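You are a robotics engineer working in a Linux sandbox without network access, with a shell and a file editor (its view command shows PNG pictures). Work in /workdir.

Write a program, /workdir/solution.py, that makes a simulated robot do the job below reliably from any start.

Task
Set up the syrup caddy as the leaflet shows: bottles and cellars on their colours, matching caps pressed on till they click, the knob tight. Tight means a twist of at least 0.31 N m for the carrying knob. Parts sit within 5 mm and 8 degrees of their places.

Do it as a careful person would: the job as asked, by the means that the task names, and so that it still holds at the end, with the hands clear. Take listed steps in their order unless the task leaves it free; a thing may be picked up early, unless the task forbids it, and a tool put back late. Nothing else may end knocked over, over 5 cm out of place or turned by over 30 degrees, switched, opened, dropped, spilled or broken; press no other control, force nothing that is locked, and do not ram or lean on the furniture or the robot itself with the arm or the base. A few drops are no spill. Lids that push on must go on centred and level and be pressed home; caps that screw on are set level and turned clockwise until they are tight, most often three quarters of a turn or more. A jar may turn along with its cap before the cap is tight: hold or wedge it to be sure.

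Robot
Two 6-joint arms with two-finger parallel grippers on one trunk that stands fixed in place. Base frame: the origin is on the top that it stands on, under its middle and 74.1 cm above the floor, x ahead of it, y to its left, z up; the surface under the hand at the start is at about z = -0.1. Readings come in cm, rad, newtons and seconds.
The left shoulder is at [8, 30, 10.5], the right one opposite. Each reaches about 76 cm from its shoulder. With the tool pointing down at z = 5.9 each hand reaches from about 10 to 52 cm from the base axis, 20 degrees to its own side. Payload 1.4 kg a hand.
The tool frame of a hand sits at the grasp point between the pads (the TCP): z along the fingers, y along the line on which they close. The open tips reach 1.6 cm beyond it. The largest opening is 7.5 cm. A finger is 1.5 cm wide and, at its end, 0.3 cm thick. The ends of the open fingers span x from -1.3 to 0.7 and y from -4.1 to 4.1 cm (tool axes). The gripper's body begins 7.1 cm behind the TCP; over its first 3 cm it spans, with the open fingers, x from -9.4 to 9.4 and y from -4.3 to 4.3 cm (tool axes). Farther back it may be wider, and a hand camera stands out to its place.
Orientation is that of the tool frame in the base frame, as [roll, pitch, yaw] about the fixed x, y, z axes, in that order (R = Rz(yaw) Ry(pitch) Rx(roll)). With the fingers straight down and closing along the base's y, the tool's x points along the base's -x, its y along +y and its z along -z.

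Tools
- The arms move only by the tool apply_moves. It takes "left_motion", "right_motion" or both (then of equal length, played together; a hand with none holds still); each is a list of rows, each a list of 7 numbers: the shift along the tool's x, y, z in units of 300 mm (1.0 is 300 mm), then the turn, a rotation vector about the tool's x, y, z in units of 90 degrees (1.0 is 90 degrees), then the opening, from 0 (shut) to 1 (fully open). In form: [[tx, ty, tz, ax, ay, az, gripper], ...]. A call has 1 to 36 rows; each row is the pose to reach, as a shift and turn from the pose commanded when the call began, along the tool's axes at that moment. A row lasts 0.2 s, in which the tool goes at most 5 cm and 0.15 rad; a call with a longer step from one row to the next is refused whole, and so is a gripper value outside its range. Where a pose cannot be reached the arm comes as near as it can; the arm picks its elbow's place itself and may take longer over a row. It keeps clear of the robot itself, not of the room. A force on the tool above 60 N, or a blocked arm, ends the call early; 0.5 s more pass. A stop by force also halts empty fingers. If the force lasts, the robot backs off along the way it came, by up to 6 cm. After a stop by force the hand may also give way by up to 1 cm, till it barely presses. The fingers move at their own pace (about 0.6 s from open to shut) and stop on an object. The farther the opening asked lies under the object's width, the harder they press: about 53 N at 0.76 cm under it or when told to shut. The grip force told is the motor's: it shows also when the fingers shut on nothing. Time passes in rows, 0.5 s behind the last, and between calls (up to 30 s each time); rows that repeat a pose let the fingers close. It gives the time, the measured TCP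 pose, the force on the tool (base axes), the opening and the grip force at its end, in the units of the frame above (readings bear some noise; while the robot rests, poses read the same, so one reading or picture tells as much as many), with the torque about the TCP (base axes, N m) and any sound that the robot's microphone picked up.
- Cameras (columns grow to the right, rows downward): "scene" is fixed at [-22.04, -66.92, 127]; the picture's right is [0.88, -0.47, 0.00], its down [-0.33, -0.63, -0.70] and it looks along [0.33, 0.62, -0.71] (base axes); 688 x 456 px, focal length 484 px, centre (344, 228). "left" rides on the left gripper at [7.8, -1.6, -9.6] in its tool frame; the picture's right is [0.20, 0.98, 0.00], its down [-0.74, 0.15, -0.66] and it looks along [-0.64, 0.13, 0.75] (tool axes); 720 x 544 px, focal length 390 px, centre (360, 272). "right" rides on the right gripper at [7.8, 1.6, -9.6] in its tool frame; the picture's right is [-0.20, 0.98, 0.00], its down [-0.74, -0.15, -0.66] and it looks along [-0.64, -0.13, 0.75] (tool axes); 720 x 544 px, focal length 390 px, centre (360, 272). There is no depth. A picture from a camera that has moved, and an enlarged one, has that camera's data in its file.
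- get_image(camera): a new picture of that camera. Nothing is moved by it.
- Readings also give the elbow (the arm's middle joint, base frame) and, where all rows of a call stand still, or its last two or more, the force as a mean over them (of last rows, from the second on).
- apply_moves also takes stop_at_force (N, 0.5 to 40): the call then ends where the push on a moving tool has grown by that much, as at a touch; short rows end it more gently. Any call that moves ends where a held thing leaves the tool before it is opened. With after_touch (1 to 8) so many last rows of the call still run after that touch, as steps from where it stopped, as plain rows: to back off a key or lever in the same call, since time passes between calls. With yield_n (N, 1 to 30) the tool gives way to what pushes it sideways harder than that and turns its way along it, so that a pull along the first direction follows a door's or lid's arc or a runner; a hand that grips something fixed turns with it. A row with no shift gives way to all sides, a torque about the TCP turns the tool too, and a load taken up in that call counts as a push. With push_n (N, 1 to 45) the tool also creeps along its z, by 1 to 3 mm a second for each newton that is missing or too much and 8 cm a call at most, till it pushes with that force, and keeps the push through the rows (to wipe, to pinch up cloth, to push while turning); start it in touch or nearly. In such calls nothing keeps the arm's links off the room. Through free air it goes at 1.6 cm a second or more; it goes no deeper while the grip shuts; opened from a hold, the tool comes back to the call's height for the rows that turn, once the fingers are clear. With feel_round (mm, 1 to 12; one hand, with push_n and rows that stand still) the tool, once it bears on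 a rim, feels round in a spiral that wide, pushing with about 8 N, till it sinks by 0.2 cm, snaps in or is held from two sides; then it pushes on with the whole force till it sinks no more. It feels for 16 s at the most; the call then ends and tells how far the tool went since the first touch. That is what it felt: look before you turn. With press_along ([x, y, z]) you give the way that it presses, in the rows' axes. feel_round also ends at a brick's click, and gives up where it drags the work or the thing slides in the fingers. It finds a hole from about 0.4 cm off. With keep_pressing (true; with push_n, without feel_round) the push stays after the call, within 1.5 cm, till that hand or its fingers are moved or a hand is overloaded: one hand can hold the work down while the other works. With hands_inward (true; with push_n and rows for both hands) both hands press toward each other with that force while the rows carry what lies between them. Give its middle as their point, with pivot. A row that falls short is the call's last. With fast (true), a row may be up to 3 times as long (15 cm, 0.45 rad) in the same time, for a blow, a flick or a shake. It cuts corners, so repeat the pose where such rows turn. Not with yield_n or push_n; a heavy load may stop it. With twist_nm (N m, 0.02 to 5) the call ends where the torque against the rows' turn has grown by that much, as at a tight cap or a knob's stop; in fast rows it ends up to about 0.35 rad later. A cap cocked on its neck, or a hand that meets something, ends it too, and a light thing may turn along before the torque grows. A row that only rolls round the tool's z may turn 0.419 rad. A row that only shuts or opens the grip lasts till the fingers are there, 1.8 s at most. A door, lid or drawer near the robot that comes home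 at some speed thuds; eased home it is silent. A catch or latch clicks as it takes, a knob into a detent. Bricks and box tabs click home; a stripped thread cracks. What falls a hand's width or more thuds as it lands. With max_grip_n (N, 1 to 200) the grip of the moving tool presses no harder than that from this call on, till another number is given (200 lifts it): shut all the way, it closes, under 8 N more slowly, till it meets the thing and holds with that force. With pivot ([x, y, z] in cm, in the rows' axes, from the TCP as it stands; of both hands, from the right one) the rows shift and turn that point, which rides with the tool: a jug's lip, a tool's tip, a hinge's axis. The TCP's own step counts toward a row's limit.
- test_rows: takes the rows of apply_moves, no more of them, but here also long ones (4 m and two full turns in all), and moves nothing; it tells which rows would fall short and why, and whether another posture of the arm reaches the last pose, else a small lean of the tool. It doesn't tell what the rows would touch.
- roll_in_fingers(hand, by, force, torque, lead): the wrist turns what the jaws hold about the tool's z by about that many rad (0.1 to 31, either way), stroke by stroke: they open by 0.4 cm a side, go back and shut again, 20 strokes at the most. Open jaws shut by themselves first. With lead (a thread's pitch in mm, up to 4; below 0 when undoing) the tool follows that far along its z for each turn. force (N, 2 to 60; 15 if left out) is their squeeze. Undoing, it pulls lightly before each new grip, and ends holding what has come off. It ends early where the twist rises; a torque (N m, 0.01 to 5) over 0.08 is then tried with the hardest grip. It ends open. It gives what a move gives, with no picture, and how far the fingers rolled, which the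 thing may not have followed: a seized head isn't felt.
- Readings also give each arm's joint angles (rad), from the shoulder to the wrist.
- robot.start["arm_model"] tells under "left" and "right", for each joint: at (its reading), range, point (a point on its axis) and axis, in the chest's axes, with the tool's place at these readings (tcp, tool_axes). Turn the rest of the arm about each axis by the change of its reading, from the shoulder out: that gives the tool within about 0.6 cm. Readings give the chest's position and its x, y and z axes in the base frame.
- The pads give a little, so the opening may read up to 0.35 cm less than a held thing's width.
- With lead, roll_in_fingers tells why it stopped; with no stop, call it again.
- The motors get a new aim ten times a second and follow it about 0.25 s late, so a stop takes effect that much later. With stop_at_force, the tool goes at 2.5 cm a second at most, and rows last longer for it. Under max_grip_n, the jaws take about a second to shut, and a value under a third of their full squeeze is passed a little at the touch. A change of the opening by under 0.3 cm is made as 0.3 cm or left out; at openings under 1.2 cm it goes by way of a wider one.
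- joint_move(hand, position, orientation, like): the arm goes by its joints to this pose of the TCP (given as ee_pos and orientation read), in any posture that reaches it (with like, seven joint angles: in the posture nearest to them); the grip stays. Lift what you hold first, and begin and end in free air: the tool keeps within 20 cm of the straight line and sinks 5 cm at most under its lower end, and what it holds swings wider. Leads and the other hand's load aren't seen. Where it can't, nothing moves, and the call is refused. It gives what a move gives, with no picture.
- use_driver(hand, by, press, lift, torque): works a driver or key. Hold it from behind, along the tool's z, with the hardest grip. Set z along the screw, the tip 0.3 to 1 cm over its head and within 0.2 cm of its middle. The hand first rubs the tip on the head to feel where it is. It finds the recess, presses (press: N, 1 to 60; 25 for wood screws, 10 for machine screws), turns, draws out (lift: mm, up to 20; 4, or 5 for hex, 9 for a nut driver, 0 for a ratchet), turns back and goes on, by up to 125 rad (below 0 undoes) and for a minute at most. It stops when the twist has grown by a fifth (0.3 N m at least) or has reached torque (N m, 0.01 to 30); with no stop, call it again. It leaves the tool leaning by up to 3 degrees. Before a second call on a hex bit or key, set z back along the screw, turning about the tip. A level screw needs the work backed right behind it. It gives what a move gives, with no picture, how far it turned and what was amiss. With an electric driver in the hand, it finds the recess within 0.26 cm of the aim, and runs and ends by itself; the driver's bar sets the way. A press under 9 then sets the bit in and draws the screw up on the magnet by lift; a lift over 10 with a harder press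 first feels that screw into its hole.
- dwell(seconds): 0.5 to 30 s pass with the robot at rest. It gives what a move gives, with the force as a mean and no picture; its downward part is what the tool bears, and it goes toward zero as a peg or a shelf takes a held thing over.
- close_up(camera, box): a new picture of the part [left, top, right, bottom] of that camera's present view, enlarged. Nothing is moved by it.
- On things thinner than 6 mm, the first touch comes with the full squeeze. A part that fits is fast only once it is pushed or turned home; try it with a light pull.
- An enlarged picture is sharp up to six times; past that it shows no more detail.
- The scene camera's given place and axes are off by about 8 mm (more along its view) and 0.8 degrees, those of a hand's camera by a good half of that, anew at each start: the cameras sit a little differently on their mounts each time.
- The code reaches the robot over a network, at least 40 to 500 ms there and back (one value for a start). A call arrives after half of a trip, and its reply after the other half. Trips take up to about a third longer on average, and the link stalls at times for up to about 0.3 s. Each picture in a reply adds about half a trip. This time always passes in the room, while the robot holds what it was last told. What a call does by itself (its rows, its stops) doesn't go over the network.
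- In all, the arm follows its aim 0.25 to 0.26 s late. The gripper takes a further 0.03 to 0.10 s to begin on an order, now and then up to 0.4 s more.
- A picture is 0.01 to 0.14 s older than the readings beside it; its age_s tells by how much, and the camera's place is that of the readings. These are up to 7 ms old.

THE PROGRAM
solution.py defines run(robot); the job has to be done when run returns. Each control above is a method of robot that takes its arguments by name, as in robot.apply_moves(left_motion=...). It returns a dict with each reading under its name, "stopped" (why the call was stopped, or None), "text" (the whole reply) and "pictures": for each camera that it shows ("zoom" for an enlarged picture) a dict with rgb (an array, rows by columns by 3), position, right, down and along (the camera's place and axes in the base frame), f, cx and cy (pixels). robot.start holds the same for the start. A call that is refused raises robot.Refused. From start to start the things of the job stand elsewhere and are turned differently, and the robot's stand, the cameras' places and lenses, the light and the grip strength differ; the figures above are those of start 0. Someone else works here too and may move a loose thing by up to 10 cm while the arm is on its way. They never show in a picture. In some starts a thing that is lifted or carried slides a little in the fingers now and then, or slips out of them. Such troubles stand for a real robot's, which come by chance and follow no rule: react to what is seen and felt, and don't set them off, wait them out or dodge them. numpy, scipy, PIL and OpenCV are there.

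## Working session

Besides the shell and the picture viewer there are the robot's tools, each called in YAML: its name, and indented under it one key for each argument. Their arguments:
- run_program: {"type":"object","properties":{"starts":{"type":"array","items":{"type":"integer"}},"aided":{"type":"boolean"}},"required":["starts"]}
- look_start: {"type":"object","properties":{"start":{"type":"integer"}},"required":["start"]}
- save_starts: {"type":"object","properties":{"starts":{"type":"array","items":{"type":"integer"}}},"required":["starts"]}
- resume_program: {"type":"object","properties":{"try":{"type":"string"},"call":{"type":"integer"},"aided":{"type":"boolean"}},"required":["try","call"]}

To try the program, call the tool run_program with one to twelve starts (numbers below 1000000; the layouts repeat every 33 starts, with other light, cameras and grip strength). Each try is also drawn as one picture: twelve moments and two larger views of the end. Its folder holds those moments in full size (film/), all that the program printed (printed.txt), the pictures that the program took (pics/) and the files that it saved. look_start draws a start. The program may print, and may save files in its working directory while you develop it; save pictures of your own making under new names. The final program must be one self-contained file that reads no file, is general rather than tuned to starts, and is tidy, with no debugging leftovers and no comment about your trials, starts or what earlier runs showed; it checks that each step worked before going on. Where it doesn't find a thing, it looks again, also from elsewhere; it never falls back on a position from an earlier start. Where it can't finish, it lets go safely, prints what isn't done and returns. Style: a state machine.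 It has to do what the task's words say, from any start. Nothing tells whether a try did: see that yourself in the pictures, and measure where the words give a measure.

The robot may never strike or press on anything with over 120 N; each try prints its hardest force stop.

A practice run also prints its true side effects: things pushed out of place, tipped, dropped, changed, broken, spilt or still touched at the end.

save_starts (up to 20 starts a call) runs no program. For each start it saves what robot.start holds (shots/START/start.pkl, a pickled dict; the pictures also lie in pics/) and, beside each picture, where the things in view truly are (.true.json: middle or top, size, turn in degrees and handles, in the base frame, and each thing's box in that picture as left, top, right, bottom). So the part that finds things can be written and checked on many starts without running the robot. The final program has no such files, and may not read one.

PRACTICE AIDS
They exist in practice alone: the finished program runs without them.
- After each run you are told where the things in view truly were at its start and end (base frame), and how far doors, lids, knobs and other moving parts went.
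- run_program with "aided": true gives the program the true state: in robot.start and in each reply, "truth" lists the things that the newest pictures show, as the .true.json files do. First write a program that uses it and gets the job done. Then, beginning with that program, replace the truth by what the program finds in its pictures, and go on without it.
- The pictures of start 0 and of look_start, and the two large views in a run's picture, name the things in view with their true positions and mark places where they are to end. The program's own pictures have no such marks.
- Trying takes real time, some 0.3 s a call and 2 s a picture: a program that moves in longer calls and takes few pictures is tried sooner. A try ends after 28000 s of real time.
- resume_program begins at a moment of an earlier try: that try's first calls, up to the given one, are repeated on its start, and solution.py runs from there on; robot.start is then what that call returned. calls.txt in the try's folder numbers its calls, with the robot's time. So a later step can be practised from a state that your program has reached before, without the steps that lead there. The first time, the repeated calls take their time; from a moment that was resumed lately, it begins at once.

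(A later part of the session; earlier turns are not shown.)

```bash
cd /workdir/runs; grep -vE "review|memory|shot [0-9]|find |=====.*(survey|recover|next_step)|follow|settle" 057_start234/trace.txt | cut -c1-230 | head -90
```

```text
[140|335|1] rank black cellar 1 []
[149|360|5] askew 0.39 [29.27 22.45  0.46] 3.99 [29.7 -0.6  2.1 72.  32. ]
[149|360|5] over black cellar [(0.2, [-0.2, 0.3, 1.0], 1), (0.17, [-0.1, -0.2, 2.0], 0), (0.17, [0.0, 0.1, 0.7], 1), (0.15, [-0.3, 0.1, 3.2], 0)]
[149|360|19] rank black cellar 1 [(0.57, [34.9, 2.8, 1.7], [1.0, -0.1, 0.2]), (0.47, [34.7, -1.5, 2.0], [1.0, -0.0, 0.2]), (0.45, [28.6, 9.4, 1.8], [1.0, -0.0, -0.1]), (0.37, [33.6, -6.9, 2.1], [-1.0, 0.1, 0.2]), (0.37, [33.7, -7.
[158|401|21] rank black cellar 2 [(0.0, [34.6, 3.0, 1.7], [1.0, -0.1, 0.1])]
[165|422|79] rank black cellar 2 [(0.69, [28.0, -0.5, 4.0], [0.5, -0.0, 0.9]), (0.69, [28.0, -0.5, 4.0], [0.5, -0.0, 0.9]), (0.56, [30.5, -10.4, 5.5], [0.7, -0.1, 0.7]), (0.54, [38.6, -12.5, 3.2], [0.9, -0.1, 0.4]), (0.0, [30.4, -
[165|422|79]   at black cellar [27.96 -0.46  3.9  79.  ] [29.7 -0.6  2.1 72.  32. ]
[165|422|79] ===== pick white cellar
[165|422|81] grasp left rank 0 score -0.75 tilt 4 take -0.00 set -0.64 slide 0.0 False
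[168|460|81] hover (139, 1.0071942446043165) [ 0.02 -0.01 -0.01  0.    0.   -0.  ]
[170|462|82] hover (139, 1.0521582733812949) [ 0.   -0.03  0.    0.    0.    0.  ]
[172|466|82] gripped 2.87 3.00 28.00 [ 0.    0.08 -0.05]
[173|468|82] ===== line_up white cellar
[175|472|82] in hand (78, 0.34, array([-0.14,  0.23, -0.14,  1.03,  0.37, -0.  ])) (108, 0.46, array([  0.19,   0.02,   1.51,  -1.25, -11.7 ,  -0.01])) [ 36.9  -1.1   2.4 -77.    1. ]
[178|476|82] in hand (83, 0.36, array([ 0.18, -0.03,  0.2 ,  0.57, -0.18, -0.  ])) (83, 0.51, array([ 0.23, -0.13,  1.02, -1.34, -3.75, -0.09])) [ 37.   -1.5   1.5 -76.    3. ]
[178|476|83] ===== insert white cellar
[182|483|83] peck [0. 0.] [0.02 0.05 0.24] [-0.1   0.11 -0.76] [-1.8  1.9 -1. ]
[182|483|83] to spot [-0.06 -0.01]
[183|485|83] down 0.00 [-0.06  0.1   2.09] [ 2.4 -1.   9.3]
[183|485|83] TROUBLE insert the white cellar jams on its way in [ 36.9  -1.2   0.3 -76.    2. ]
[184|486|83]   at black cellar [27.96 -0.45  3.9  79.  ] [29.8 -0.5  2.  74.  29. ]
[184|486|83] ===== line_up white cellar
[186|488|83] in hand (77, 0.32, array([-0.18,  0.05, -0.17,  0.01,  0.72,  0.02])) (77, 0.41, array([-0.02, -0.06,  1.28,  0.11,  1.64,  0.02])) [ 37.   -1.3   2.  -77.    3. ]
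[189|492|84] in hand (77, 0.32, array([0.09, 0.  , 0.03, 0.92, 0.14, 0.01])) (90, 0.32, array([ 0.31, -0.02,  0.9 ,  0.32, -6.17, -0.17])) [ 36.9  -1.4   1.5 -77.    3. ]
[189|492|84] ===== insert white cellar
[193|499|84] peck [0. 0.] [0.02 0.08 0.16] [ 0.04  0.09 -0.67] [ 0.3 -0.5  1.2]
[193|499|84] to spot [-0.07 -0.01]
[194|501|84] down 0.00 [-0.04  0.07  2.23] [-1.   2.4  8.1]
[194|501|84] TROUBLE insert the white cellar jams on its way in [ 36.9  -1.2   0.3 -77.    4. ]
[203|528|89] assembly [33.1  -0.99] 86.15 [33.   -0.96 -0.9  86.    0.  ]
[203|528|90]   at black cellar [27.96 -0.45  3.9  79.04] [29.8 -0.5  2.  74.  29. ]
[203|528|90] ===== line_up white cellar
[206|539|90] in hand (81, 0.29, array([ 0.12, -0.04,  0.11, -0.28,  0.34,  0.01])) (95, 0.41, array([ 0.12, -0.08,  0.97, -1.53, -3.9 , -0.12])) [ 37.   -1.3   1.9 -78.    2. ]
[208|542|91] in hand (79, 0.41, array([-0.11, -0.02, -0.1 , -0.82,  0.22,  0.01])) (77, 0.47, array([-0.06, -0.06,  1.18, -1.07, -0.63, -0.03])) [ 37.   -1.2   1.9 -78.    2. ]
[208|542|91] ===== insert white cellar
[212|549|91] peck [0. 0.] [0.03 0.02 0.44] [-0.04 -0.03 -0.39] [ 1.1 -0.2 -0.4]
[213|550|91] deeper 0.39 0.76 [ 0.9 -0.3  3. ]
[213|550|91] to spot [-0.1  -0.01]
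[214|552|91] down 0.00 [0.11 0.01 2.09] [ 2.4  0.1 10.8]
[214|552|91] TROUBLE insert the white cellar jams on its way in [ 36.9  -1.4   0.3 -78.    1. ]
[215|554|91] ===== set_down white cellar
[215|554|91] landing 0 2.99 2.99 [26.89 27.85  0.42]
[219|562|92] ===== pick black cellar
[219|562|94] grasp left rank 0 score -1.17 tilt 40 take -0.23 set -0.41 slide 0.0 False
[221|568|95] hover (126, 0.6051587301587301) [ 0.02  0.02 -0.01 -0.   -0.    0.  ]
[225|576|95] gripped 2.87 3.00 28.10 [ 0.09  0.03 -0.21]
[226|578|95] ===== line_up black cellar
[228|582|95] in hand (90, 0.79, array([-0.02, -0.  , -0.  , -0.04, -0.04,  0.01])) (88, 0.78, array([ 0.  ,  0.02, -0.01,  0.36, -0.22,  0.02])) [28.9 -0.8  3.9 40.   4. ]
[231|587|96] in hand (89, 0.76, array([ 0.03,  0.01, -0.  ,  0.2 , -0.18,  0.  ])) (89, 0.72, array([ 0.03,  0.01, -0.  ,  0.15, -0.27,  0.02])) [29.2 -0.6  4.2 40.   4. ]
[231|587|96] ===== insert black cellar
[235|594|96] peck [0. 0.] [0.07 0.07 0.4 ] [-0.04  0.07 -0.7 ] [-1.4  1.2 -0.8]
[235|594|97] to spot [-0.08 -0.01]
[236|596|97] down 0.00 [0.02 0.05 0.09] [ 0.9 -1.   0.4]
[236|596|97] ===== release black cellar
[238|598|97] ===== check black cellar
[239|598|97] check (106, 0.8844339622641508, 0) [-0.14 -0.2   0.03] 0.07 [29.2 -0.8  0.3 39.   0. ] [33.   -0.96 -0.9  86.    0.  ]
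[239|598|97] ===== pick white cellar
[239|598|99] grasp left rank 1 score -1.34 tilt 12 take -0.01 set -0.80 slide 0.0 False
[241|605|100] hover (139, 0.9892086330935251) [-0.    0.    0.01 -0.   -0.   -0.  ]
[243|607|100] hover (139, 0.9532374100719424) [ 0.01 -0.01  0.    0.    0.   -0.  ]
[245|612|100] gripped 2.55 2.85 27.30 [-0.12  0.07 -0.02]
[246|614|100] ===== line_up white cellar
[248|618|100] in hand (73, 1.01, array([0.  , 0.02, 0.03, 0.04, 0.01, 0.01])) (74, 0.95, array([-0.  ,  0.02,  0.03,  0.23, -0.1 , -0.02])) [ 37.   -1.    4.5 -94.    1. ]
[251|622|101] in hand (73, 0.92, array([-0.01, -0.  ,  0.01,  0.2 , -0.13, -0.01])) (72, 0.94, array([-0.  , -0.  ,  0.  ,  0.21, -0.15,  0.  ])) [ 37.   -1.3   4.1 -94.    0. ]
[251|622|101] ===== insert white cellar
[253|626|101] peck [0. 0.] [ 0.03 -0.02  0.45] [ 0.16  0.05 -0.64] [ 1.5 -2.2  0.9]
[253|626|101] to spot [-0.01  0.01]
[254|628|101] down 0.00 [ 0.1   0.07 -0.04] [ 0.5 -1.1 -0.3]
[254|628|101] ===== release white cellar
[256|630|101] ===== check white cellar
[257|630|102] check (90, 0.9444444444444444, 0) [-0.06  0.    0.02] 0.29 [ 37.   -1.3   0.3 -94.    0. ] [33.   -0.96 -0.9  86.    0.  ]
[257|630|102] ===== pick long spacer
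```

```bash
cd /workdir/dev; ls; wc -l p*.py; awk 'length>120 {print FILENAME": "FNR": "$0}' p*.py; grep -n "def find_load" -A60 p*.py | head -120
```

```text
build.py
common.py
devtools.py
ed.py
env.sh
judge.py
mock.py
mont.py
old
p0_geom.py
p1_shapes.py
p2_vision.py
p3_calib.py
p4_scene.py
p5_arm.py
p6_plan.py
p7_job.py
rt.py
shapecal.py
show.py
summ.py
t1.py
t10.py
t11.py
t2.py
t3.py
t4.py
t5.py
t6.py
t7.py
t8.py
t9.py
tr.sh
x1.py
x2.py
x3.py
x4.py
x_drop.py
x_topple.py
   192 p0_geom.py
   293 p1_shapes.py
   175 p2_vision.py
   191 p3_calib.py
   432 p4_scene.py
   140 p5_arm.py
   467 p6_plan.py
   572 p7_job.py
  2462 total
p4_scene.py: 197:         trace("follow", *[f and (f.seen, round(float(f.quality), 2), to_vector(inverse(old) @ shot.camera() @ f.pose) / np.r_[1, 1, 1, DEG, DEG, DEG]) for f in (stayed, slid)])  # DEV
p4_scene.py: 236:         trace("review", [(t.name, f.seen, round(float(f.quality), 2)) for t, f in fits.items() if f.quality < 0.6], seen, seen and sum(fit.seen * fit.quality for fit in members) / seen)  # DEV
p4_scene.py: 291:         trace("over", thing.name, [(round(float(s), 2), (inverse(seat) @ p)[:3, 3].round(1).tolist(), round(lean_of(p) / DEG)) for s, p in sorted(results, key=lambda r: -r[0])[:4]])  # DEV
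p4_scene.py: 316:         trace("rank", thing.name, views, [(round(float(s), 2), p[:3, 3].round(1).tolist(), p[:3, 2].round(1).tolist()) for s, p in sorted(results, key=lambda r: -r[0])[:6]])  # DEV
p4_scene.py: 332:         return list(itertools.islice(filter(touches, self.sweep(thing, shots, deck.pose[:3, 3], 12, leans, 1.5, 9)), 30))
p4_scene.py: 394:         trace("in hand", *[(f.seen, round(float(f.quality), 2), to_vector(inverse(expected @ pad) @ f.pose @ pad) / np.r_[1, 1, 1, DEG, DEG, DEG]) for f in (firm, slid)], true_of(thing.name))  # DEV
p6_plan.py: 388:                 best.note = '%s rank %d score %.2f tilt %d take %.2f set %.2f slide %.1f' % (arm.hand, rank, best.score, round(tilts[t] / DEG), taking[t, a], setting[t, b], slides[t, b])  # DEV
p7_job.py: 179:             if thing.last_seen is not None or not self.step: trace("  at", thing.name, thing.mark and np.r_[thing.pose[:3, 3], yaw_of(thing.pose) / DEG], true_of(thing.name))  # DEV
p7_job.py: 207:         trace("hover", self.thing in fits and (fits[self.thing].seen, float(fits[self.thing].quality)), small_vector(shot.slip))  # DEV
p7_job.py: 385:             trace("centre", fit.seen, float(fit.quality), place - apply(self.target, PAD)[:2], place - apply(self.arm.tool(), PAD)[:2], (shot.camera() @ fit.pose - knob.pose)[2, 3], true_of("caddy"))  # DEV
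p7_job.py: 415:                 trace("stroke", self.twist() < 0.17, height, arm.miss(self.target, PAD), arm.twist(), arm.force(), arm.width())  # DEV
p7_job.py: 431:             trace("tighten", end / DEG, twists[-1], arm.miss(self.target, PAD), arm.force(), arm.lag()[3:] / DEG, arm.width())  # DEV
p7_job.py: 461:             trace("press", force, arm.miss(T, PAD), small_vector(arm.tool() @ inverse(T))[3:] / DEG, arm.force(), arm.width())  # DEV
p7_job.py: 508:             trace("check", thing in fits and (fits[thing].seen, float(fits[thing].quality), len(fits[thing].paint)), offset[:3, 3], lean_of(offset) / DEG, true_of(thing.name), true_of("caddy"))  # DEV
p4_scene.py:383:    def find_load(self, shot, thing, pose):
p4_scene.py-384-        """Fit a held thing that was at this pose in the tool frame; it may have slid or swung between the pads."""
p4_scene.py-385-        view, expected = shot.view, inverse(shot.model.eye()) @ pose
p4_scene.py-386-        firm = self.match(shot, thing, shot.camera() @ expected, spread(0.1, (0.7, 0.7, 1.5)), 0.4)
p4_scene.py-387-        if firm is None:
p4_scene.py-388-            return None
p4_scene.py-389-        x, _, z = -shot.model.tool(shot.q)[2, :3]
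p4_scene.py-390-        pad = inverse(pose) @ shift(*PAD) @ turn(1, np.arctan2(x, z))     # its z points down, the way that things slide
p4_scene.py-391-        loose = adjoint(pad) @ spread((0.12, 0.1, 0.8), (0.7, 8.0, 1.5)) @ adjoint(pad).T
p4_scene.py-392-        offsets = pad @ grid(0.15, x=0.45, z=1.5, pitch=16 * DEG, lever=thing.shape.reach) @ inverse(pad)
p4_scene.py-393-        slid = view.locate(thing.shape, expected, self.blockers(shot), loose, offsets, 0.15)
p4_scene.py-394-        trace("in hand", *[(f.seen, round(float(f.quality), 2), to_vector(inverse(expected @ pad) @ f.pose @ pad) / np.r_[1, 1, 1, DEG, DEG, DEG]) for f in (firm, slid)], true_of(thing.name))  # DEV
p4_scene.py-395-        better = slid.quality > max(firm.quality + max(0.08, 5 / firm.seen), self.GOOD)
p4_scene.py-396-        return slid if better and slid.seen > 0.6 * firm.seen else firm
p4_scene.py-397-
p4_scene.py-398-    def brightness(self, thing, shots):
p4_scene.py-399-        """How light the near side of a cellar looks."""
p4_scene.py-400-        levels = []
p4_scene.py-401-        for shot in shots:
p4_scene.py-402-            camera = shot.camera()
p4_scene.py-403-            bearing = np.arctan2(*(camera[:2, 3] - thing.pose[:2, 3])[::-1])
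p4_scene.py-404-            side = [(1.55 * np.cos(bearing + a), 1.55 * np.sin(bearing + a), z)
p4_scene.py-405-                    for a in (-0.6, -0.3, 0, 0.3, 0.6) for z in (1.5, 2.5, 3.5, 4.5)]
p4_scene.py-406-            points = apply(inverse(camera), thing.pose[:3, 3] + side)
p4_scene.py-407-            points = points[shot.view.visible(points, self.blockers(shot, [thing]))]
p4_scene.py-408-            if len(points):
p4_scene.py-409-                levels.extend(shot.view.sample(shot.view.project(points)[None])[0].mean(1))
p4_scene.py-410-        return np.median(levels) if levels else np.nan
p4_scene.py-411-
p4_scene.py-412-    def search_table(self, things, shots):
p4_scene.py-413-        """Search the shots for things that are not known, and learn from those that are found."""
p4_scene.py-414-        chart, found = Chart(shots), []
p4_scene.py-415-        for thing in things:
p4_scene.py-416-            pose = self.find(thing, chart)
p4_scene.py-417-            if pose is not None:
p4_scene.py-418-                lean = thing.unevenness[1] + 0.5 + 0.15 * lean_of(pose) / DEG
p4_scene.py-419-                thing.rests_at(pose, 0.4, 3, None if thing.last_seen is None else (0.3, lean))
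p4_scene.py-420-                found.append(thing)
p4_scene.py-421-        dark, light = self.things["black cellar"], self.things["white cellar"]
p4_scene.py-422-        if (dark in found or light in found) and all(cellar.mark and not cellar.placed for cellar in (dark, light)):
p4_scene.py-423-            if self.brightness(dark, shots) > self.brightness(light, shots):
p4_scene.py-424-                dark.mark, light.mark = light.mark, dark.mark
p4_scene.py-425-            trace("cellars", [self.brightness(t, shots) for t in (dark, light) if t.mark])  # DEV
p4_scene.py-426-        for shot in shots:
p4_scene.py-427-            self.observe(shot, found)
p4_scene.py-428-
p4_scene.py-429-    def unsettle(self, shifted=0.12, turned=1.0, motion=np.eye(4)):
p4_scene.py-430-        """The caddy was touched: it and all on it may have moved a little, or by this motion."""
p4_scene.py-431-        for thing in self.assembly():
p4_scene.py-432-            thing.rests_at(motion @ thing.pose, shifted, turned, None if thing is self.caddy else (0.05, thing.wobble))
```

```bash
cd /workdir/dev; grep -n "def caught_poses" -A40 p4_scene.py; cat mock.py; cat build.py
```

```text
324:    def caught_poses(self, thing, shots):
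325-        """Where a part may lean or lie on the caddy."""
326-        def touches(pose):
327-            return any(other.shape.distance(apply(inverse(other.pose) @ pose, thing.shape.skin(1.1))).min() < 0.8
328-                       for other in self.assembly())
329-
330-        plate, leans = self.things["guide plate"], np.arange(0, max(thing.shape.leans, default=0) + 10, 22.5)
331-        deck = plate if plate.placed else self.caddy
332-        return list(itertools.islice(filter(touches, self.sweep(thing, shots, deck.pose[:3, 3], 12, leans, 1.5, 9)), 30))
333-
334-    def confirm(self, thing, poses, shots):
335-        """Take the best of these poses for a fallen part's, if at least two of the shots bear it out."""
336-        for pose in self.rank(thing, poses, shots, self.GOOD, 2)[:1]:
337-            thing.rests_at(self.read_sign(thing, pose, shots) if thing.name == "sign" else pose, 0.4, 4, (0.4, 4))
338-            for shot in shots:
339-                self.observe(shot, [thing])
340-
341-    def read_sign(self, sign, pose, shots):
342-        """The pose of the lying sign, or that pose end for end: the one that has light gaps between the words."""
343-        middle, lightness = shift(*sign.shape.middle), np.zeros(2)
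344-        ways = middle @ turn(1, np.array([0, np.pi])) @ inverse(middle)
345-        for shot in shots:
346-            fit = self.match(shot, sign, pose, spread(0.3, 3), 0.5)
347-            if fit and fit.quality > self.GOOD:
348-                gaps = apply(fit.pose @ ways, WORD_GAPS)
349-                shown = np.all([shot.view.visible(points, self.blockers(shot)) for points in gaps], 0)
350-                lightness += shot.view.sample(shot.view.project(gaps)).mean(2) @ shown
351-                trace("reads", lightness)  # DEV
352-        return pose @ ways[lightness.argmax()]
353-
354-    def sight_caddy(self, shot):
355-        """Find the bare caddy in one shot, however poorly the arm is known, and learn from it."""
356-        caddy, view, camera = self.caddy, shot.view, shot.camera()
357-        best = Fit(None)
358-        for pose in Chart([shot]).candidates(caddy.shape.clues, 2 * np.pi, BASE_HEIGHT, count=3):
359-            fit = Fit(inverse(camera) @ pose)
360-            for reach in (22, 12, 5):
361-                fit = view.fit(caddy.shape, fit.pose, [shot.own_hand()], spread(3, 8), reach=reach)
362-            best = fit if fit.seen >= 100 and fit.quality > best.quality else best
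363-        trace("sight caddy", best.quality, best.seen)  # DEV
364-        if best.quality < 0.65 or lean_of(camera @ best.pose) > 15 * DEG:
"""Offline helpers: a kinematic stand-in for the robot, and loading of saved shots."""
import devtools,builtins,pickle,glob,time
builtins.STOP='-'
from p7_job import *
import p7_job
from common import *
from devtools import NAMES
builtins.checkpoint=lambda job,label: None
class Mock:
    class Refused(Exception): pass
    def __init__(s,n):
        s.start=start(n); s.cmd={h:read_pose(s.start,h) for h in HANDS}; s.r={k:v for k,v in s.start.items() if k!='pictures'}; s.r['text']=''; s.rows=0; s.calls=0
        s.mount={h:inverse(s.cmd[h])@camera_pose(s.start['pictures'][h]) for h in HANDS}; s.held={h:0 for h in HANDS}
    def reply(s):
        for h in HANDS:
            s.r[h+'_ee_pos']=s.cmd[h][:3,3].tolist(); s.r[h+'_orientation']=Rotation.from_matrix(s.cmd[h][:3,:3]).as_euler('xyz').tolist()
        s.calls+=1; s.r['t']=s.rows*.2+s.calls*.65; return dict(s.r)
    def apply_moves(s,**kw):
        for h in HANDS:
            if h+'_motion' in kw:
                R=np.array(kw[h+'_motion']); assert 1<=len(R)<=36; T=s.cmd[h]@from_vector(R[:,:6]*Arm.ROW_UNITS); A=np.concatenate([s.cmd[h][None],T]); D=to_vector(inverse(A[:-1])@A[1:])
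                assert np.linalg.norm(D[:,:3],axis=1).max()<5 and np.linalg.norm(D[:,3:],axis=1).max()<.15,(np.linalg.norm(D[:,3:],axis=1).max())
                s.cmd[h]=T[-1]; s.rows+=len(R); s.r[h+'_gripper_width']=max(R[-1,6]*7.5,s.held[h])
        return s.reply()
    def joint_move(s,hand,position,orientation,like): 
        s.cmd[hand]=read_pose({hand+'_ee_pos':position,hand+'_orientation':orientation},hand); return s.reply()
    def get_image(s,camera):
        C=s.cmd[camera]@s.mount[camera]
        return {'pictures':{camera:dict(s.start['pictures'][camera],position=C[:3,3],right=C[:3,0],down=C[:3,1],along=C[:3,2])}}
def oracle(job,n):
    devtools._STATE['truth']=truth(n)
    for name,t in job.scene.things.items():
        p=true_of(name)
        if p is not None: t.rests_at(shift(p[0],p[1],t.rest)@turn(2,p[3]*DEG),.1,1)
def rundir(run):
    a,_,b=str(run).partition(':'); return glob.glob('/workdir/runs/%03d_start%s'%(int(a),b or '*'))[0]
def load_job(run,call):
    return devtools.restore(open('%s/ckpt_%04d.pkl'%(rundir(run),call),'rb').read(),None,vars(p7_job))
def load_raw(run,n):
    d=pickle.load(open('%s/shot_%03d.pkl'%(rundir(run),n),'rb')); d['pic']['rgb']=cv2.imdecode(d['pic']['rgb'],1); return d
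def load_shot(run,n,scene):
    d=load_raw(run,n); s=Shot(d['pic'],scene.calibration.models[d['hand']],d['aim'],d['width']); s.raw=d; devtools._STATE['truth']=d['truth']; return s
def draw(shot,items,scale=2,blockers=None):
    im=cv2.resize(shot.view.rgb[...,::-1].copy(),None,fx=scale,fy=scale,interpolation=cv2.INTER_CUBIC)
    for shape,pose,col,bl in items:
        rows=shot.view.outline(shape,pose,bl)
        for u in (shot.view.project(apply(pose,rows[:,:3]))+.5)*scale-.5: cv2.circle(im,tuple(np.round(u*16).astype(int)),18,col,-1,cv2.LINE_AA,4)
    return im
def draw_scene(shot,scene,scale=2,extra=()):
    U=inverse(shot.camera()@shot.slip)
    return draw(shot,[(t.shape,U@t.pose,(255,0,255),scene.blockers(shot,[t],[(e[0],e[1],0) for e in extra])) for t in scene.resting()]+[(e[0],e[1],(0,255,255),[shot.own_hand()]) for e in extra],scale)
"""build.py [final | dev [resume RUN CALL] [extra.py]]"""
import sys,glob,re,base64,zlib,os
os.chdir(os.path.dirname(os.path.abspath(__file__)))
args=sys.argv[1:]; final=args[:1]==['final']
out=[]
for f in sorted(glob.glob('p[0-9]_*.py')):
    lines=[l for l in open(f).read().split('\n') if not re.match(r'from p\d_\w+ import',l)]
    if final: lines=[l for l in lines if not l.rstrip().endswith('# DEV')]
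    out.append('\n'.join(lines).strip('\n'))
src='\n\n\n'.join(out)+'\n'
if not final:
    src+='\n'+open('devtools.py').read()+'\nCKPT=None\n'
    if 'resume' in args:
        k=args.index('resume'); a,_,b=args[k+1].partition(':'); run=glob.glob('../runs/%03d_start%s'%(int(a),b or '*'))[0]
        src+='CKPT=%r\n'%base64.b64encode(zlib.compress(open('%s/ckpt_%04d.pkl'%(run,int(args[k+2])),'rb').read()))
        print('try',os.path.basename(run),'call',args[k+2])
    src+='''
STOP=%r
def experiment(job,label): job.work(getattr(job,label))
def run(robot):
    robot=Counting(robot)
    if CKPT: job,label=restore(zlib.decompress(base64.b64decode(CKPT)),robot,globals())
    else:
        pickle.dump({k:v for k,v in robot.start.items()},open('start.pkl','wb')); job,label=Job(robot),'begin'
    try: experiment(job,label)
    except Exception:
        import traceback; trace(traceback.format_exc()); raise
'''%next((a[5:] for a in args if a.startswith('stop=')),'-')
    for a in args:
        if a.endswith('.py'): src+=open(a).read()
compile(src,'solution.py','exec')
open('../solution.py','w').write(src); print(len(src.split('\n')),'lines')
```

```bash
cd /workdir/dev; cp -r /workdir/dev /tmp/dev_backup_11; cat p0_geom.py p2_vision.py
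```

```text
"""Sets up the syrup caddy in the leaflet's order: spacers, guide plate, cellars, knob, bottles, caps and sign.

The hand cameras fit the parts' known shapes to their pictures. All fits feed one calibration, which gives both the
places of the parts and how far the arms truly are from their readings. The state machine (Job) then takes each part,
lines it up with its seat by sight, feels it in, fastens it and checks it. After a setback it looks at the table again
and goes on from what it finds.
"""
import collections
import functools
import itertools

import cv2
import numpy as np
from scipy import ndimage
from scipy.spatial import ConvexHull
from scipy.spatial.transform import Rotation

# Lengths are in cm, angles in rad; poses are 4 x 4 matrices.
DEG = np.pi / 180
UP = np.array([0.0, 0.0, 1.0])
HANDS = ("left", "right")
JOINT_LEVERS = np.array([35, 35, 35, 25, 25, 25])    # about how far the hand goes per rad of each joint


# ---------------------------------------------------------------- geometry

def unit(v):
    v = np.asarray(v, float)
    return v / np.maximum(np.linalg.norm(v, axis=-1, keepdims=True), 1e-12)


def wrap(angle, period=2 * np.pi):
    return (angle + period / 2) % period - period / 2


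def shift(x=0.0, y=0.0, z=0.0):
    """A pure translation; the arguments may be arrays."""
    xyz = np.stack(np.broadcast_arrays(x, y, z), -1)
    T = np.broadcast_to(np.eye(4), xyz.shape[:-1] + (4, 4)).copy()
    T[..., :3, 3] = xyz
    return T


def turn(axis, angle):
    """A pure rotation about the x (0), y (1) or z (2) axis; the angle may be an array."""
    c, s = np.cos(angle), np.sin(angle)
    T = np.broadcast_to(np.eye(4), np.shape(c) + (4, 4)).copy()
    i, j = (axis + 1) % 3, (axis + 2) % 3
    T[..., i, i], T[..., j, j], T[..., i, j], T[..., j, i] = c, c, -s, s
    return T


def from_vector(v):
    """The poses with translation v[:3] and rotation vector v[3:]."""
    v = np.array(v, float)
    T = shift(v[..., 0], v[..., 1], v[..., 2])
    T[..., :3, :3] = Rotation.from_rotvec(v[..., 3:6]).as_matrix()
    return T


def to_vector(T):
    return np.concatenate([T[..., :3, 3], Rotation.from_matrix(T[..., :3, :3]).as_rotvec()], -1)


def small_vector(T):
    """A quicker to_vector for poses that turn only a little."""
    return np.concatenate([T[..., :3, 3], (T[..., (2, 0, 1), (1, 2, 0)] - T[..., (1, 2, 0), (2, 0, 1)]) / 2], -1)


def inverse(T):
    out = np.array(T)
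    out[..., :3, :3] = np.swapaxes(T[..., :3, :3], -1, -2)
    out[..., :3, 3] = -np.einsum("...ij,...j->...i", out[..., :3, :3], T[..., :3, 3])
    return out


def apply(T, points):
    points = np.asarray(points, float)
    if points.ndim == 1:
        return T[..., :3, :3] @ points + T[..., :3, 3]
    return points @ np.swapaxes(T[..., :3, :3], -1, -2) + T[..., None, :3, 3]


def adjoint(T):
    """Carries a small motion (shift, turn) from the frame T into its parent frame."""
    (x, y, z), out = T[:3, 3], np.zeros((6, 6))
    out[:3, :3] = out[3:, 3:] = T[:3, :3]
    out[:3, 3:] = np.array([[0, -z, y], [z, 0, -x], [-y, x, 0]]) @ T[:3, :3]
    return out


def spread(shifts, turns_in_degrees):
    """The covariance of a pose that is uncertain by so much along and about its axes."""
    return np.diag(np.r_[np.broadcast_to(shifts, 3), np.broadcast_to(turns_in_degrees, 3) * DEG] ** 2)


def level_spread(T, shifts, turns_in_degrees):
    """The same for a pose that is uncertain by so much along and about the table's axes."""
    carry = adjoint(inverse(T) @ shift(*T[:3, 3]))
    return carry @ spread(shifts, turns_in_degrees) @ carry.T


def lean_of(T):
    return np.arccos(np.clip(T[2, 2], -1, 1))


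def yaw_of(T):
    return np.arctan2(T[1, 0], T[0, 0])


def upright(T, z):
    """The pose stood upright at this height."""
    return shift(T[0, 3], T[1, 3], z) @ turn(2, yaw_of(T))


def from_stretch(points, a, b):
    """The distances of points from the stretch between a and b."""
    along = np.subtract(b, a)
    share = np.clip(((points - a) * along).sum(-1) / np.maximum((along * along).sum(-1), 1e-9), 0, 1)
    return np.linalg.norm(points - a - share[..., None] * along, axis=-1)


def hand_turn(yaw, tilt):
    """Fingers down, swung forward by tilt towards the heading yaw; they close level."""
    return turn(2, yaw) @ turn(1, np.pi - np.asarray(tilt))


def read_pose(reply, hand):
    T = shift(*reply[hand + "_ee_pos"])
    T[:3, :3] = Rotation.from_euler("xyz", reply[hand + "_orientation"]).as_matrix()
    return T


# -------------------------------------------------------------- kinematics

def joint_distance(a, b):
    return np.linalg.norm((a - b) * JOINT_LEVERS, axis=-1)


class Chain:
    """One arm: base yaw, shoulder, elbow, wrist pitch, wrist yaw and roll."""

    def __init__(self, start, hand):
        model = start["arm_model"][hand]
        at, point = np.array(model["at"]), np.array(model["point"]) + start["chest position"]
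        axes = np.array(model["tool_axes"])
        tcp = np.array(model["tcp"]) + start["chest position"]
        self.foot = np.r_[point[0, :2], 0.0]
        self.shoulder = np.array([np.linalg.norm(point[1, :2] - point[0, :2]), 0.0, point[1, 2]])
        self.upper = np.linalg.norm(point[3] - point[1])
        self.fore = np.linalg.norm(point[4] - point[3])
        self.bend = np.arccos(unit(point[3] - point[1]) @ unit(point[4] - point[3])) - at[3]
        self.wrist = (point[5] - point[4]) @ axes[2]
        self.tool = np.array([(tcp - point[6]) @ axes[0], 0.0, (tcp - point[5]) @ axes[2]])
        span = np.array(model["range"])
        self.high = np.array([2.4, span[1, 1], span[3, 1], span[4, 1], np.ptp(span[5]) / 2, span[6, 1]])
        self.low = np.array([-2.4, span[1, 0], 0.2 - self.bend, span[4, 0], -self.high[4], span[6, 0]])

    def frames(self, q):
        """The frames at the shoulder, elbow, wrist pitch, wrist centre and tool."""
        q = np.moveaxis(np.asarray(q, float), -1, 0)
        shoulder = shift(*self.foot) @ turn(2, q[0]) @ shift(*self.shoulder) @ turn(1, q[1])
        elbow = shoulder @ shift(z=self.upper) @ turn(1, q[2] + self.bend)
        pitch = elbow @ shift(z=self.fore) @ turn(1, q[3] - self.bend)
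        centre = pitch @ shift(z=self.wrist) @ turn(0, q[4])
        return shoulder, elbow, pitch, centre, centre @ turn(2, q[5]) @ shift(*self.tool)

    def forward(self, q):
        return self.frames(q)[-1]

    def solve(self, T):
        """The joints for tool poses; out of reach gives an elbow angle below its limit."""
        centre = apply(T, -self.tool) - self.foot
        yaw = np.arctan2(centre[..., 1], centre[..., 0])
        R = (turn(2, -yaw) @ T)[..., :3, :3]
        pitch = np.arctan2(R[..., 0, 2], R[..., 2, 2]) % (2 * np.pi)
        side = -np.arcsin(np.clip(R[..., 1, 2], -1, 1))
        roll = np.arctan2(R[..., 1, 0], R[..., 1, 1])
        x = np.hypot(centre[..., 0], centre[..., 1]) - self.shoulder[0] - self.wrist * np.sin(pitch)
        z = centre[..., 2] - self.shoulder[2] - self.wrist * np.cos(pitch)
        cosine = (x * x + z * z - self.upper ** 2 - self.fore ** 2) / (2 * self.upper * self.fore)
        fold = np.arccos(np.clip(cosine, -1, 1))
        lift = np.arctan2(x, z) - np.arctan2(self.fore * np.sin(fold), self.upper + self.fore * np.cos(fold))
        elbow = fold - self.bend - np.maximum(cosine - 1, 0)
        return np.stack([yaw, lift, elbow, pitch - lift - fold + self.bend, side, roll], -1)

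    def within(self, q, margin):
        return np.clip(q, self.low + margin, self.high - margin)

    def room(self, q):
        """How far the joints are from their nearest limit."""
        return np.minimum(q - self.low, self.high - q).min(-1)
from p1_shapes import *  # DEV


# ------------------------------------------------------------------ vision

def camera_pose(picture):
    T = shift(*picture["position"])
    u, _, vt = np.linalg.svd(np.array([picture[axis] for axis in ("right", "down", "along")]).T)
    T[:3, :3] = u @ vt
    return T


class Fit:
    """A shape's pose in a camera's frame, and how well the picture bears it out."""

    def __init__(self, pose, seen=0, quality=0.0, rows=None, paint=()):
        self.pose, self.seen, self.quality = pose, seen, quality
        self.rows = rows    # its evidence: six weighted equations for a small change of the pose
        self.paint = paint  # whether each point of its painted faces that shows has the right colour


class View:
    """A picture, and the fitting of shapes to its edges. Poses here are in the camera's frame."""

    def __init__(self, picture):
        self.rgb = picture["rgb"]
        self.f, self.centre = picture["f"], np.array([picture["cx"], picture["cy"]]) - 0.5
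        self.size = np.array(self.rgb.shape[1::-1])

    @functools.lru_cache(maxsize=18)
    def layer(self, blur):
        return cv2.GaussianBlur(self.rgb.astype(np.float32), (0, 0), blur)

    def project(self, points):
        return points[..., :2] / np.maximum(points[..., 2:], 0.1) * self.f + self.centre

    def free(self, blocker):
        """A mask of the picture that is 1 where the blocker does not hide the view."""
        u, v = np.meshgrid(*[np.arange(3.5, size, 8) for size in self.size])
        rays = np.c_[(np.c_[u.ravel(), v.ravel()] - self.centre) / self.f, np.ones(u.size)]
        mask = self.visible(40 * rays, [blocker]).reshape(u.shape).astype(np.float32)
        return cv2.resize(cv2.erode(mask, np.ones((3, 3))), tuple(self.size))

    def inside(self, uv, border=3):
        return ((uv > border) & (uv < self.size - 1 - border)).all(-1)

    def sample(self, uv, blur=0.8):
        flat = uv.reshape(-1, uv.shape[-2], 2).astype(np.float32)
        colours = cv2.remap(self.layer(blur), flat, None, cv2.INTER_LINEAR, borderMode=cv2.BORDER_REPLICATE)
        return colours.reshape(uv.shape[:-1] + (3,))

    def visible(self, points, blockers, own=None):
        """Which of these points show; own is the (shape, pose) that they lie on."""
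        clear = self.inside(self.project(points)) & (points[:, 2] > 2)
        for shape, pose, grow in list(blockers) + ([(*own, -0.06)] if own else []):
            if clear.any():
                local = inverse(pose)
                clear[clear] = ~shape.hides(local[:3, 3], apply(local, points[clear]), grow)
        return clear

    def outline(self, shape, pose, blockers):
        rows = shape.outline(inverse(pose)[:3, 3])
        return rows[self.visible(apply(pose, rows[:, :3]), blockers, (shape, pose))]

    def trace(self, rows, pose):
        """The edge points in the picture, with their directions along and across."""
        uv = self.project(apply(pose, rows[:, :3]))
        along = unit(self.project(apply(pose, rows[:, :3] + 0.01 * rows[:, 3:6])) - uv)
        across = along[..., ::-1] * (-1, 1)
        outward = self.project(apply(pose, rows[:, :3] + 0.01 * rows[:, 6:9])) - uv
        return uv, along, across * np.where((across * outward).sum(-1) < 0, -1, 1)[..., None]

    @staticmethod
    def contrast(inner, outer, tint):
        step = inner - outer
        return np.where(tint.any(-1), (step * tint).sum(-1), np.sqrt((step * step).sum(-1)))

    def search(self, shape, pose, blockers, offsets, step):
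        """The poses among pose @ offsets (about step cm apart) whose edges agree best with the picture."""
        rows = self.outline(shape, pose, blockers)
        if len(rows) < 8:
            return [pose]
        rows = rows[np.linspace(0, len(rows) - 1, min(len(rows), 90)).astype(int)]
        pixels = step * self.f / np.linalg.norm(apply(pose, shape.middle))
        blur = 0.8 * 2 ** int(np.clip(np.round(np.log2(pixels / 2.0)), 0, 3))
        poses = pose @ offsets
        _, along, across = self.trace(rows, pose)
        uv = self.project(apply(poses, rows[:, :3]))
        inner, outer, ahead, behind = (self.sample(uv + d * blur, blur) for d in (-across, across, along, -along))
        normal, tangent = self.contrast(inner, outer, rows[:, 9:]), np.linalg.norm(ahead - behind, axis=-1)
        floor = 2.0 + 0.03 * (inner + outer).sum(-1) / 3
        score = (np.maximum(normal - 0.7 * tangent, 0) / (np.abs(normal) + floor) * self.inside(uv)).mean(1)
        best = []
        for _ in range(3):
            k = score.argmax()
            best.append(poses[k])
            score[np.abs(uv - uv[k]).max((1, 2)) < 2.2 * pixels] = -1
        return best

    def find_edges(self, rows, pose, reach):
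        """The strongest edge within reach pixels of each point."""
        uv, along, across = self.trace(rows, pose)
        steps = np.arange(-reach - 1, reach + 1.1, 0.5)
        line = uv[:, None] + steps[:, None] * across[:, None]
        before, middle, after = (self.sample(line + k * along[:, None]) for k in (-1.2, 0, 1.2))
        colour = (before + middle + after) / 3
        strength = self.contrast(colour[:, :-2], colour[:, 2:], rows[:, None, 9:])
        steps = steps[1:-1]
        peak = (strength[:, 1:-1] >= strength[:, :-2]) & (strength[:, 1:-1] >= strength[:, 2:])
        k = (np.sqrt(np.maximum(strength[:, 1:-1], 0)) * peak * np.exp(-0.5 * (steps[1:-1] / reach) ** 2)).argmax(1) + 1
        i = np.arange(len(k))
        a, b, c = strength[i, k - 1], strength[i, k], strength[i, k + 1]
        offset = steps[k] + 0.5 * np.clip(0.5 * (a - c) / np.minimum(a - 2 * b + c, -1e-6), -1, 1)
        sideways = np.linalg.norm(after[i, k + 1] - before[i, k + 1], axis=1) / 2.4
        clean = peak[i, k - 1] & (b > 2.5 + 0.02 * colour[i, k + 1].mean(1)) & (b > 1.7 * sideways)
        return uv + offset[:, None] * across, across, clean

    def fit(self, shape, pose, blockers, covariance, expected=None, reach=4.0):
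        """Refine a pose on the edges; the covariance tells how far it may lie from the expected one."""
        expected = pose if expected is None else expected
        scale = self.f / np.linalg.norm(apply(pose, shape.middle))
        noise = 0.45 + 0.008 * scale
        prior = np.zeros((7, 7))
        prior[:6, :6], prior[6, 6] = np.linalg.inv(covariance), (0.5 * noise) ** -2
        swell = 0.0
        for stage, window in enumerate((reach * noise * 1.6, 4.0 * noise, 3.0 * noise)):
            if stage < 2:
                rows = self.outline(shape, pose, blockers)
            if len(rows) < 8:
                return Fit(pose)
            edge, across, clean = self.find_edges(rows, pose, window)
            for _ in range(3):
                points = apply(pose, rows[:, :3])
                miss = ((self.project(points) - edge) * across).sum(1) + swell
                pull = np.c_[across, -(across * points[:, :2]).sum(1) / points[:, 2]] * self.f / points[:, 2:]
                pull = pull @ pose[:3, :3]
                slope = np.c_[pull, np.cross(rows[:, :3], pull), np.ones(len(rows))]
                weight = clean / (1 + (miss / (0.25 * window)) ** 2) / noise ** 2
                state = np.r_[to_vector(inverse(expected) @ pose), swell]
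                change = -np.linalg.solve(slope.T @ (weight[:, None] * slope) + prior,
                                          slope.T @ (weight * miss) + prior @ state)
                pose, swell = pose @ from_vector(change[:6]), swell + change[6]
        miss += slope @ change
        matched = clean & (np.abs(miss) < 1.3 * noise)
        system = np.c_[slope[:, 6], slope[:, :6], miss] * np.sqrt(weight)[:, None]
        system = np.vstack([system, np.r_[1, np.zeros(6), swell] * np.sqrt(prior[6, 6])])
        paint = self.painted(shape, pose, blockers)
        quality = matched.mean() / shape.crisp * (min(1.0, 2 * paint.mean()) if len(paint) >= 5 else 1.0)
        return Fit(pose, len(rows), quality, np.linalg.qr(system, mode="r")[1:7, 1:], paint)

    def locate(self, shape, pose, blockers, covariance, offsets, step):
        """Search round a pose, then refine the best candidates."""
        fits = [self.fit(shape, start, blockers, covariance, pose)
                for start in self.search(shape, pose, blockers, offsets, step)]
        most = max(fit.seen for fit in fits)
        return max(fits, key=lambda fit: fit.quality * min(1.0, fit.seen / (0.8 * most + 1)))

    def painted(self, shape, pose, blockers):
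        rows = shape.faces[(unit(inverse(pose)[:3, 3] - shape.faces[:, :3]) * shape.faces[:, 3:6]).sum(1) > 0.33]
        rows = rows[self.visible(apply(pose, rows[:, :3]), blockers, (shape, pose))]
        if not len(rows):
            return np.zeros(0, bool)
        return has_paint(self.sample(self.project(apply(pose, rows[:, :3]))[None]), *rows[:, 6:].T)[0]


def has_paint(rgb, middle, tolerance, least):
    hue, saturation, value = np.moveaxis(cv2.cvtColor(rgb / 255, cv2.COLOR_RGB2HSV), -1, 0)
    return (np.abs(wrap(hue - middle, 360)) < tolerance) & (saturation > least) & (value > 0.1)


def grid(step, x=0.0, y=0.0, z=0.0, pitch=0.0, yaw=0.0, lever=5.0):
    """Pose offsets up to these bounds, about step cm apart for points at the lever's distance."""
    axes = [np.arange(-np.floor(bound / size + 0.5), np.floor(bound / size + 0.5) + 1) * size
            for bound, size in zip((x, y, z, 0, pitch, yaw), [step] * 3 + [step / lever] * 3)]
    return from_vector(np.stack(np.meshgrid(*axes), -1).reshape(-1, 6))
```

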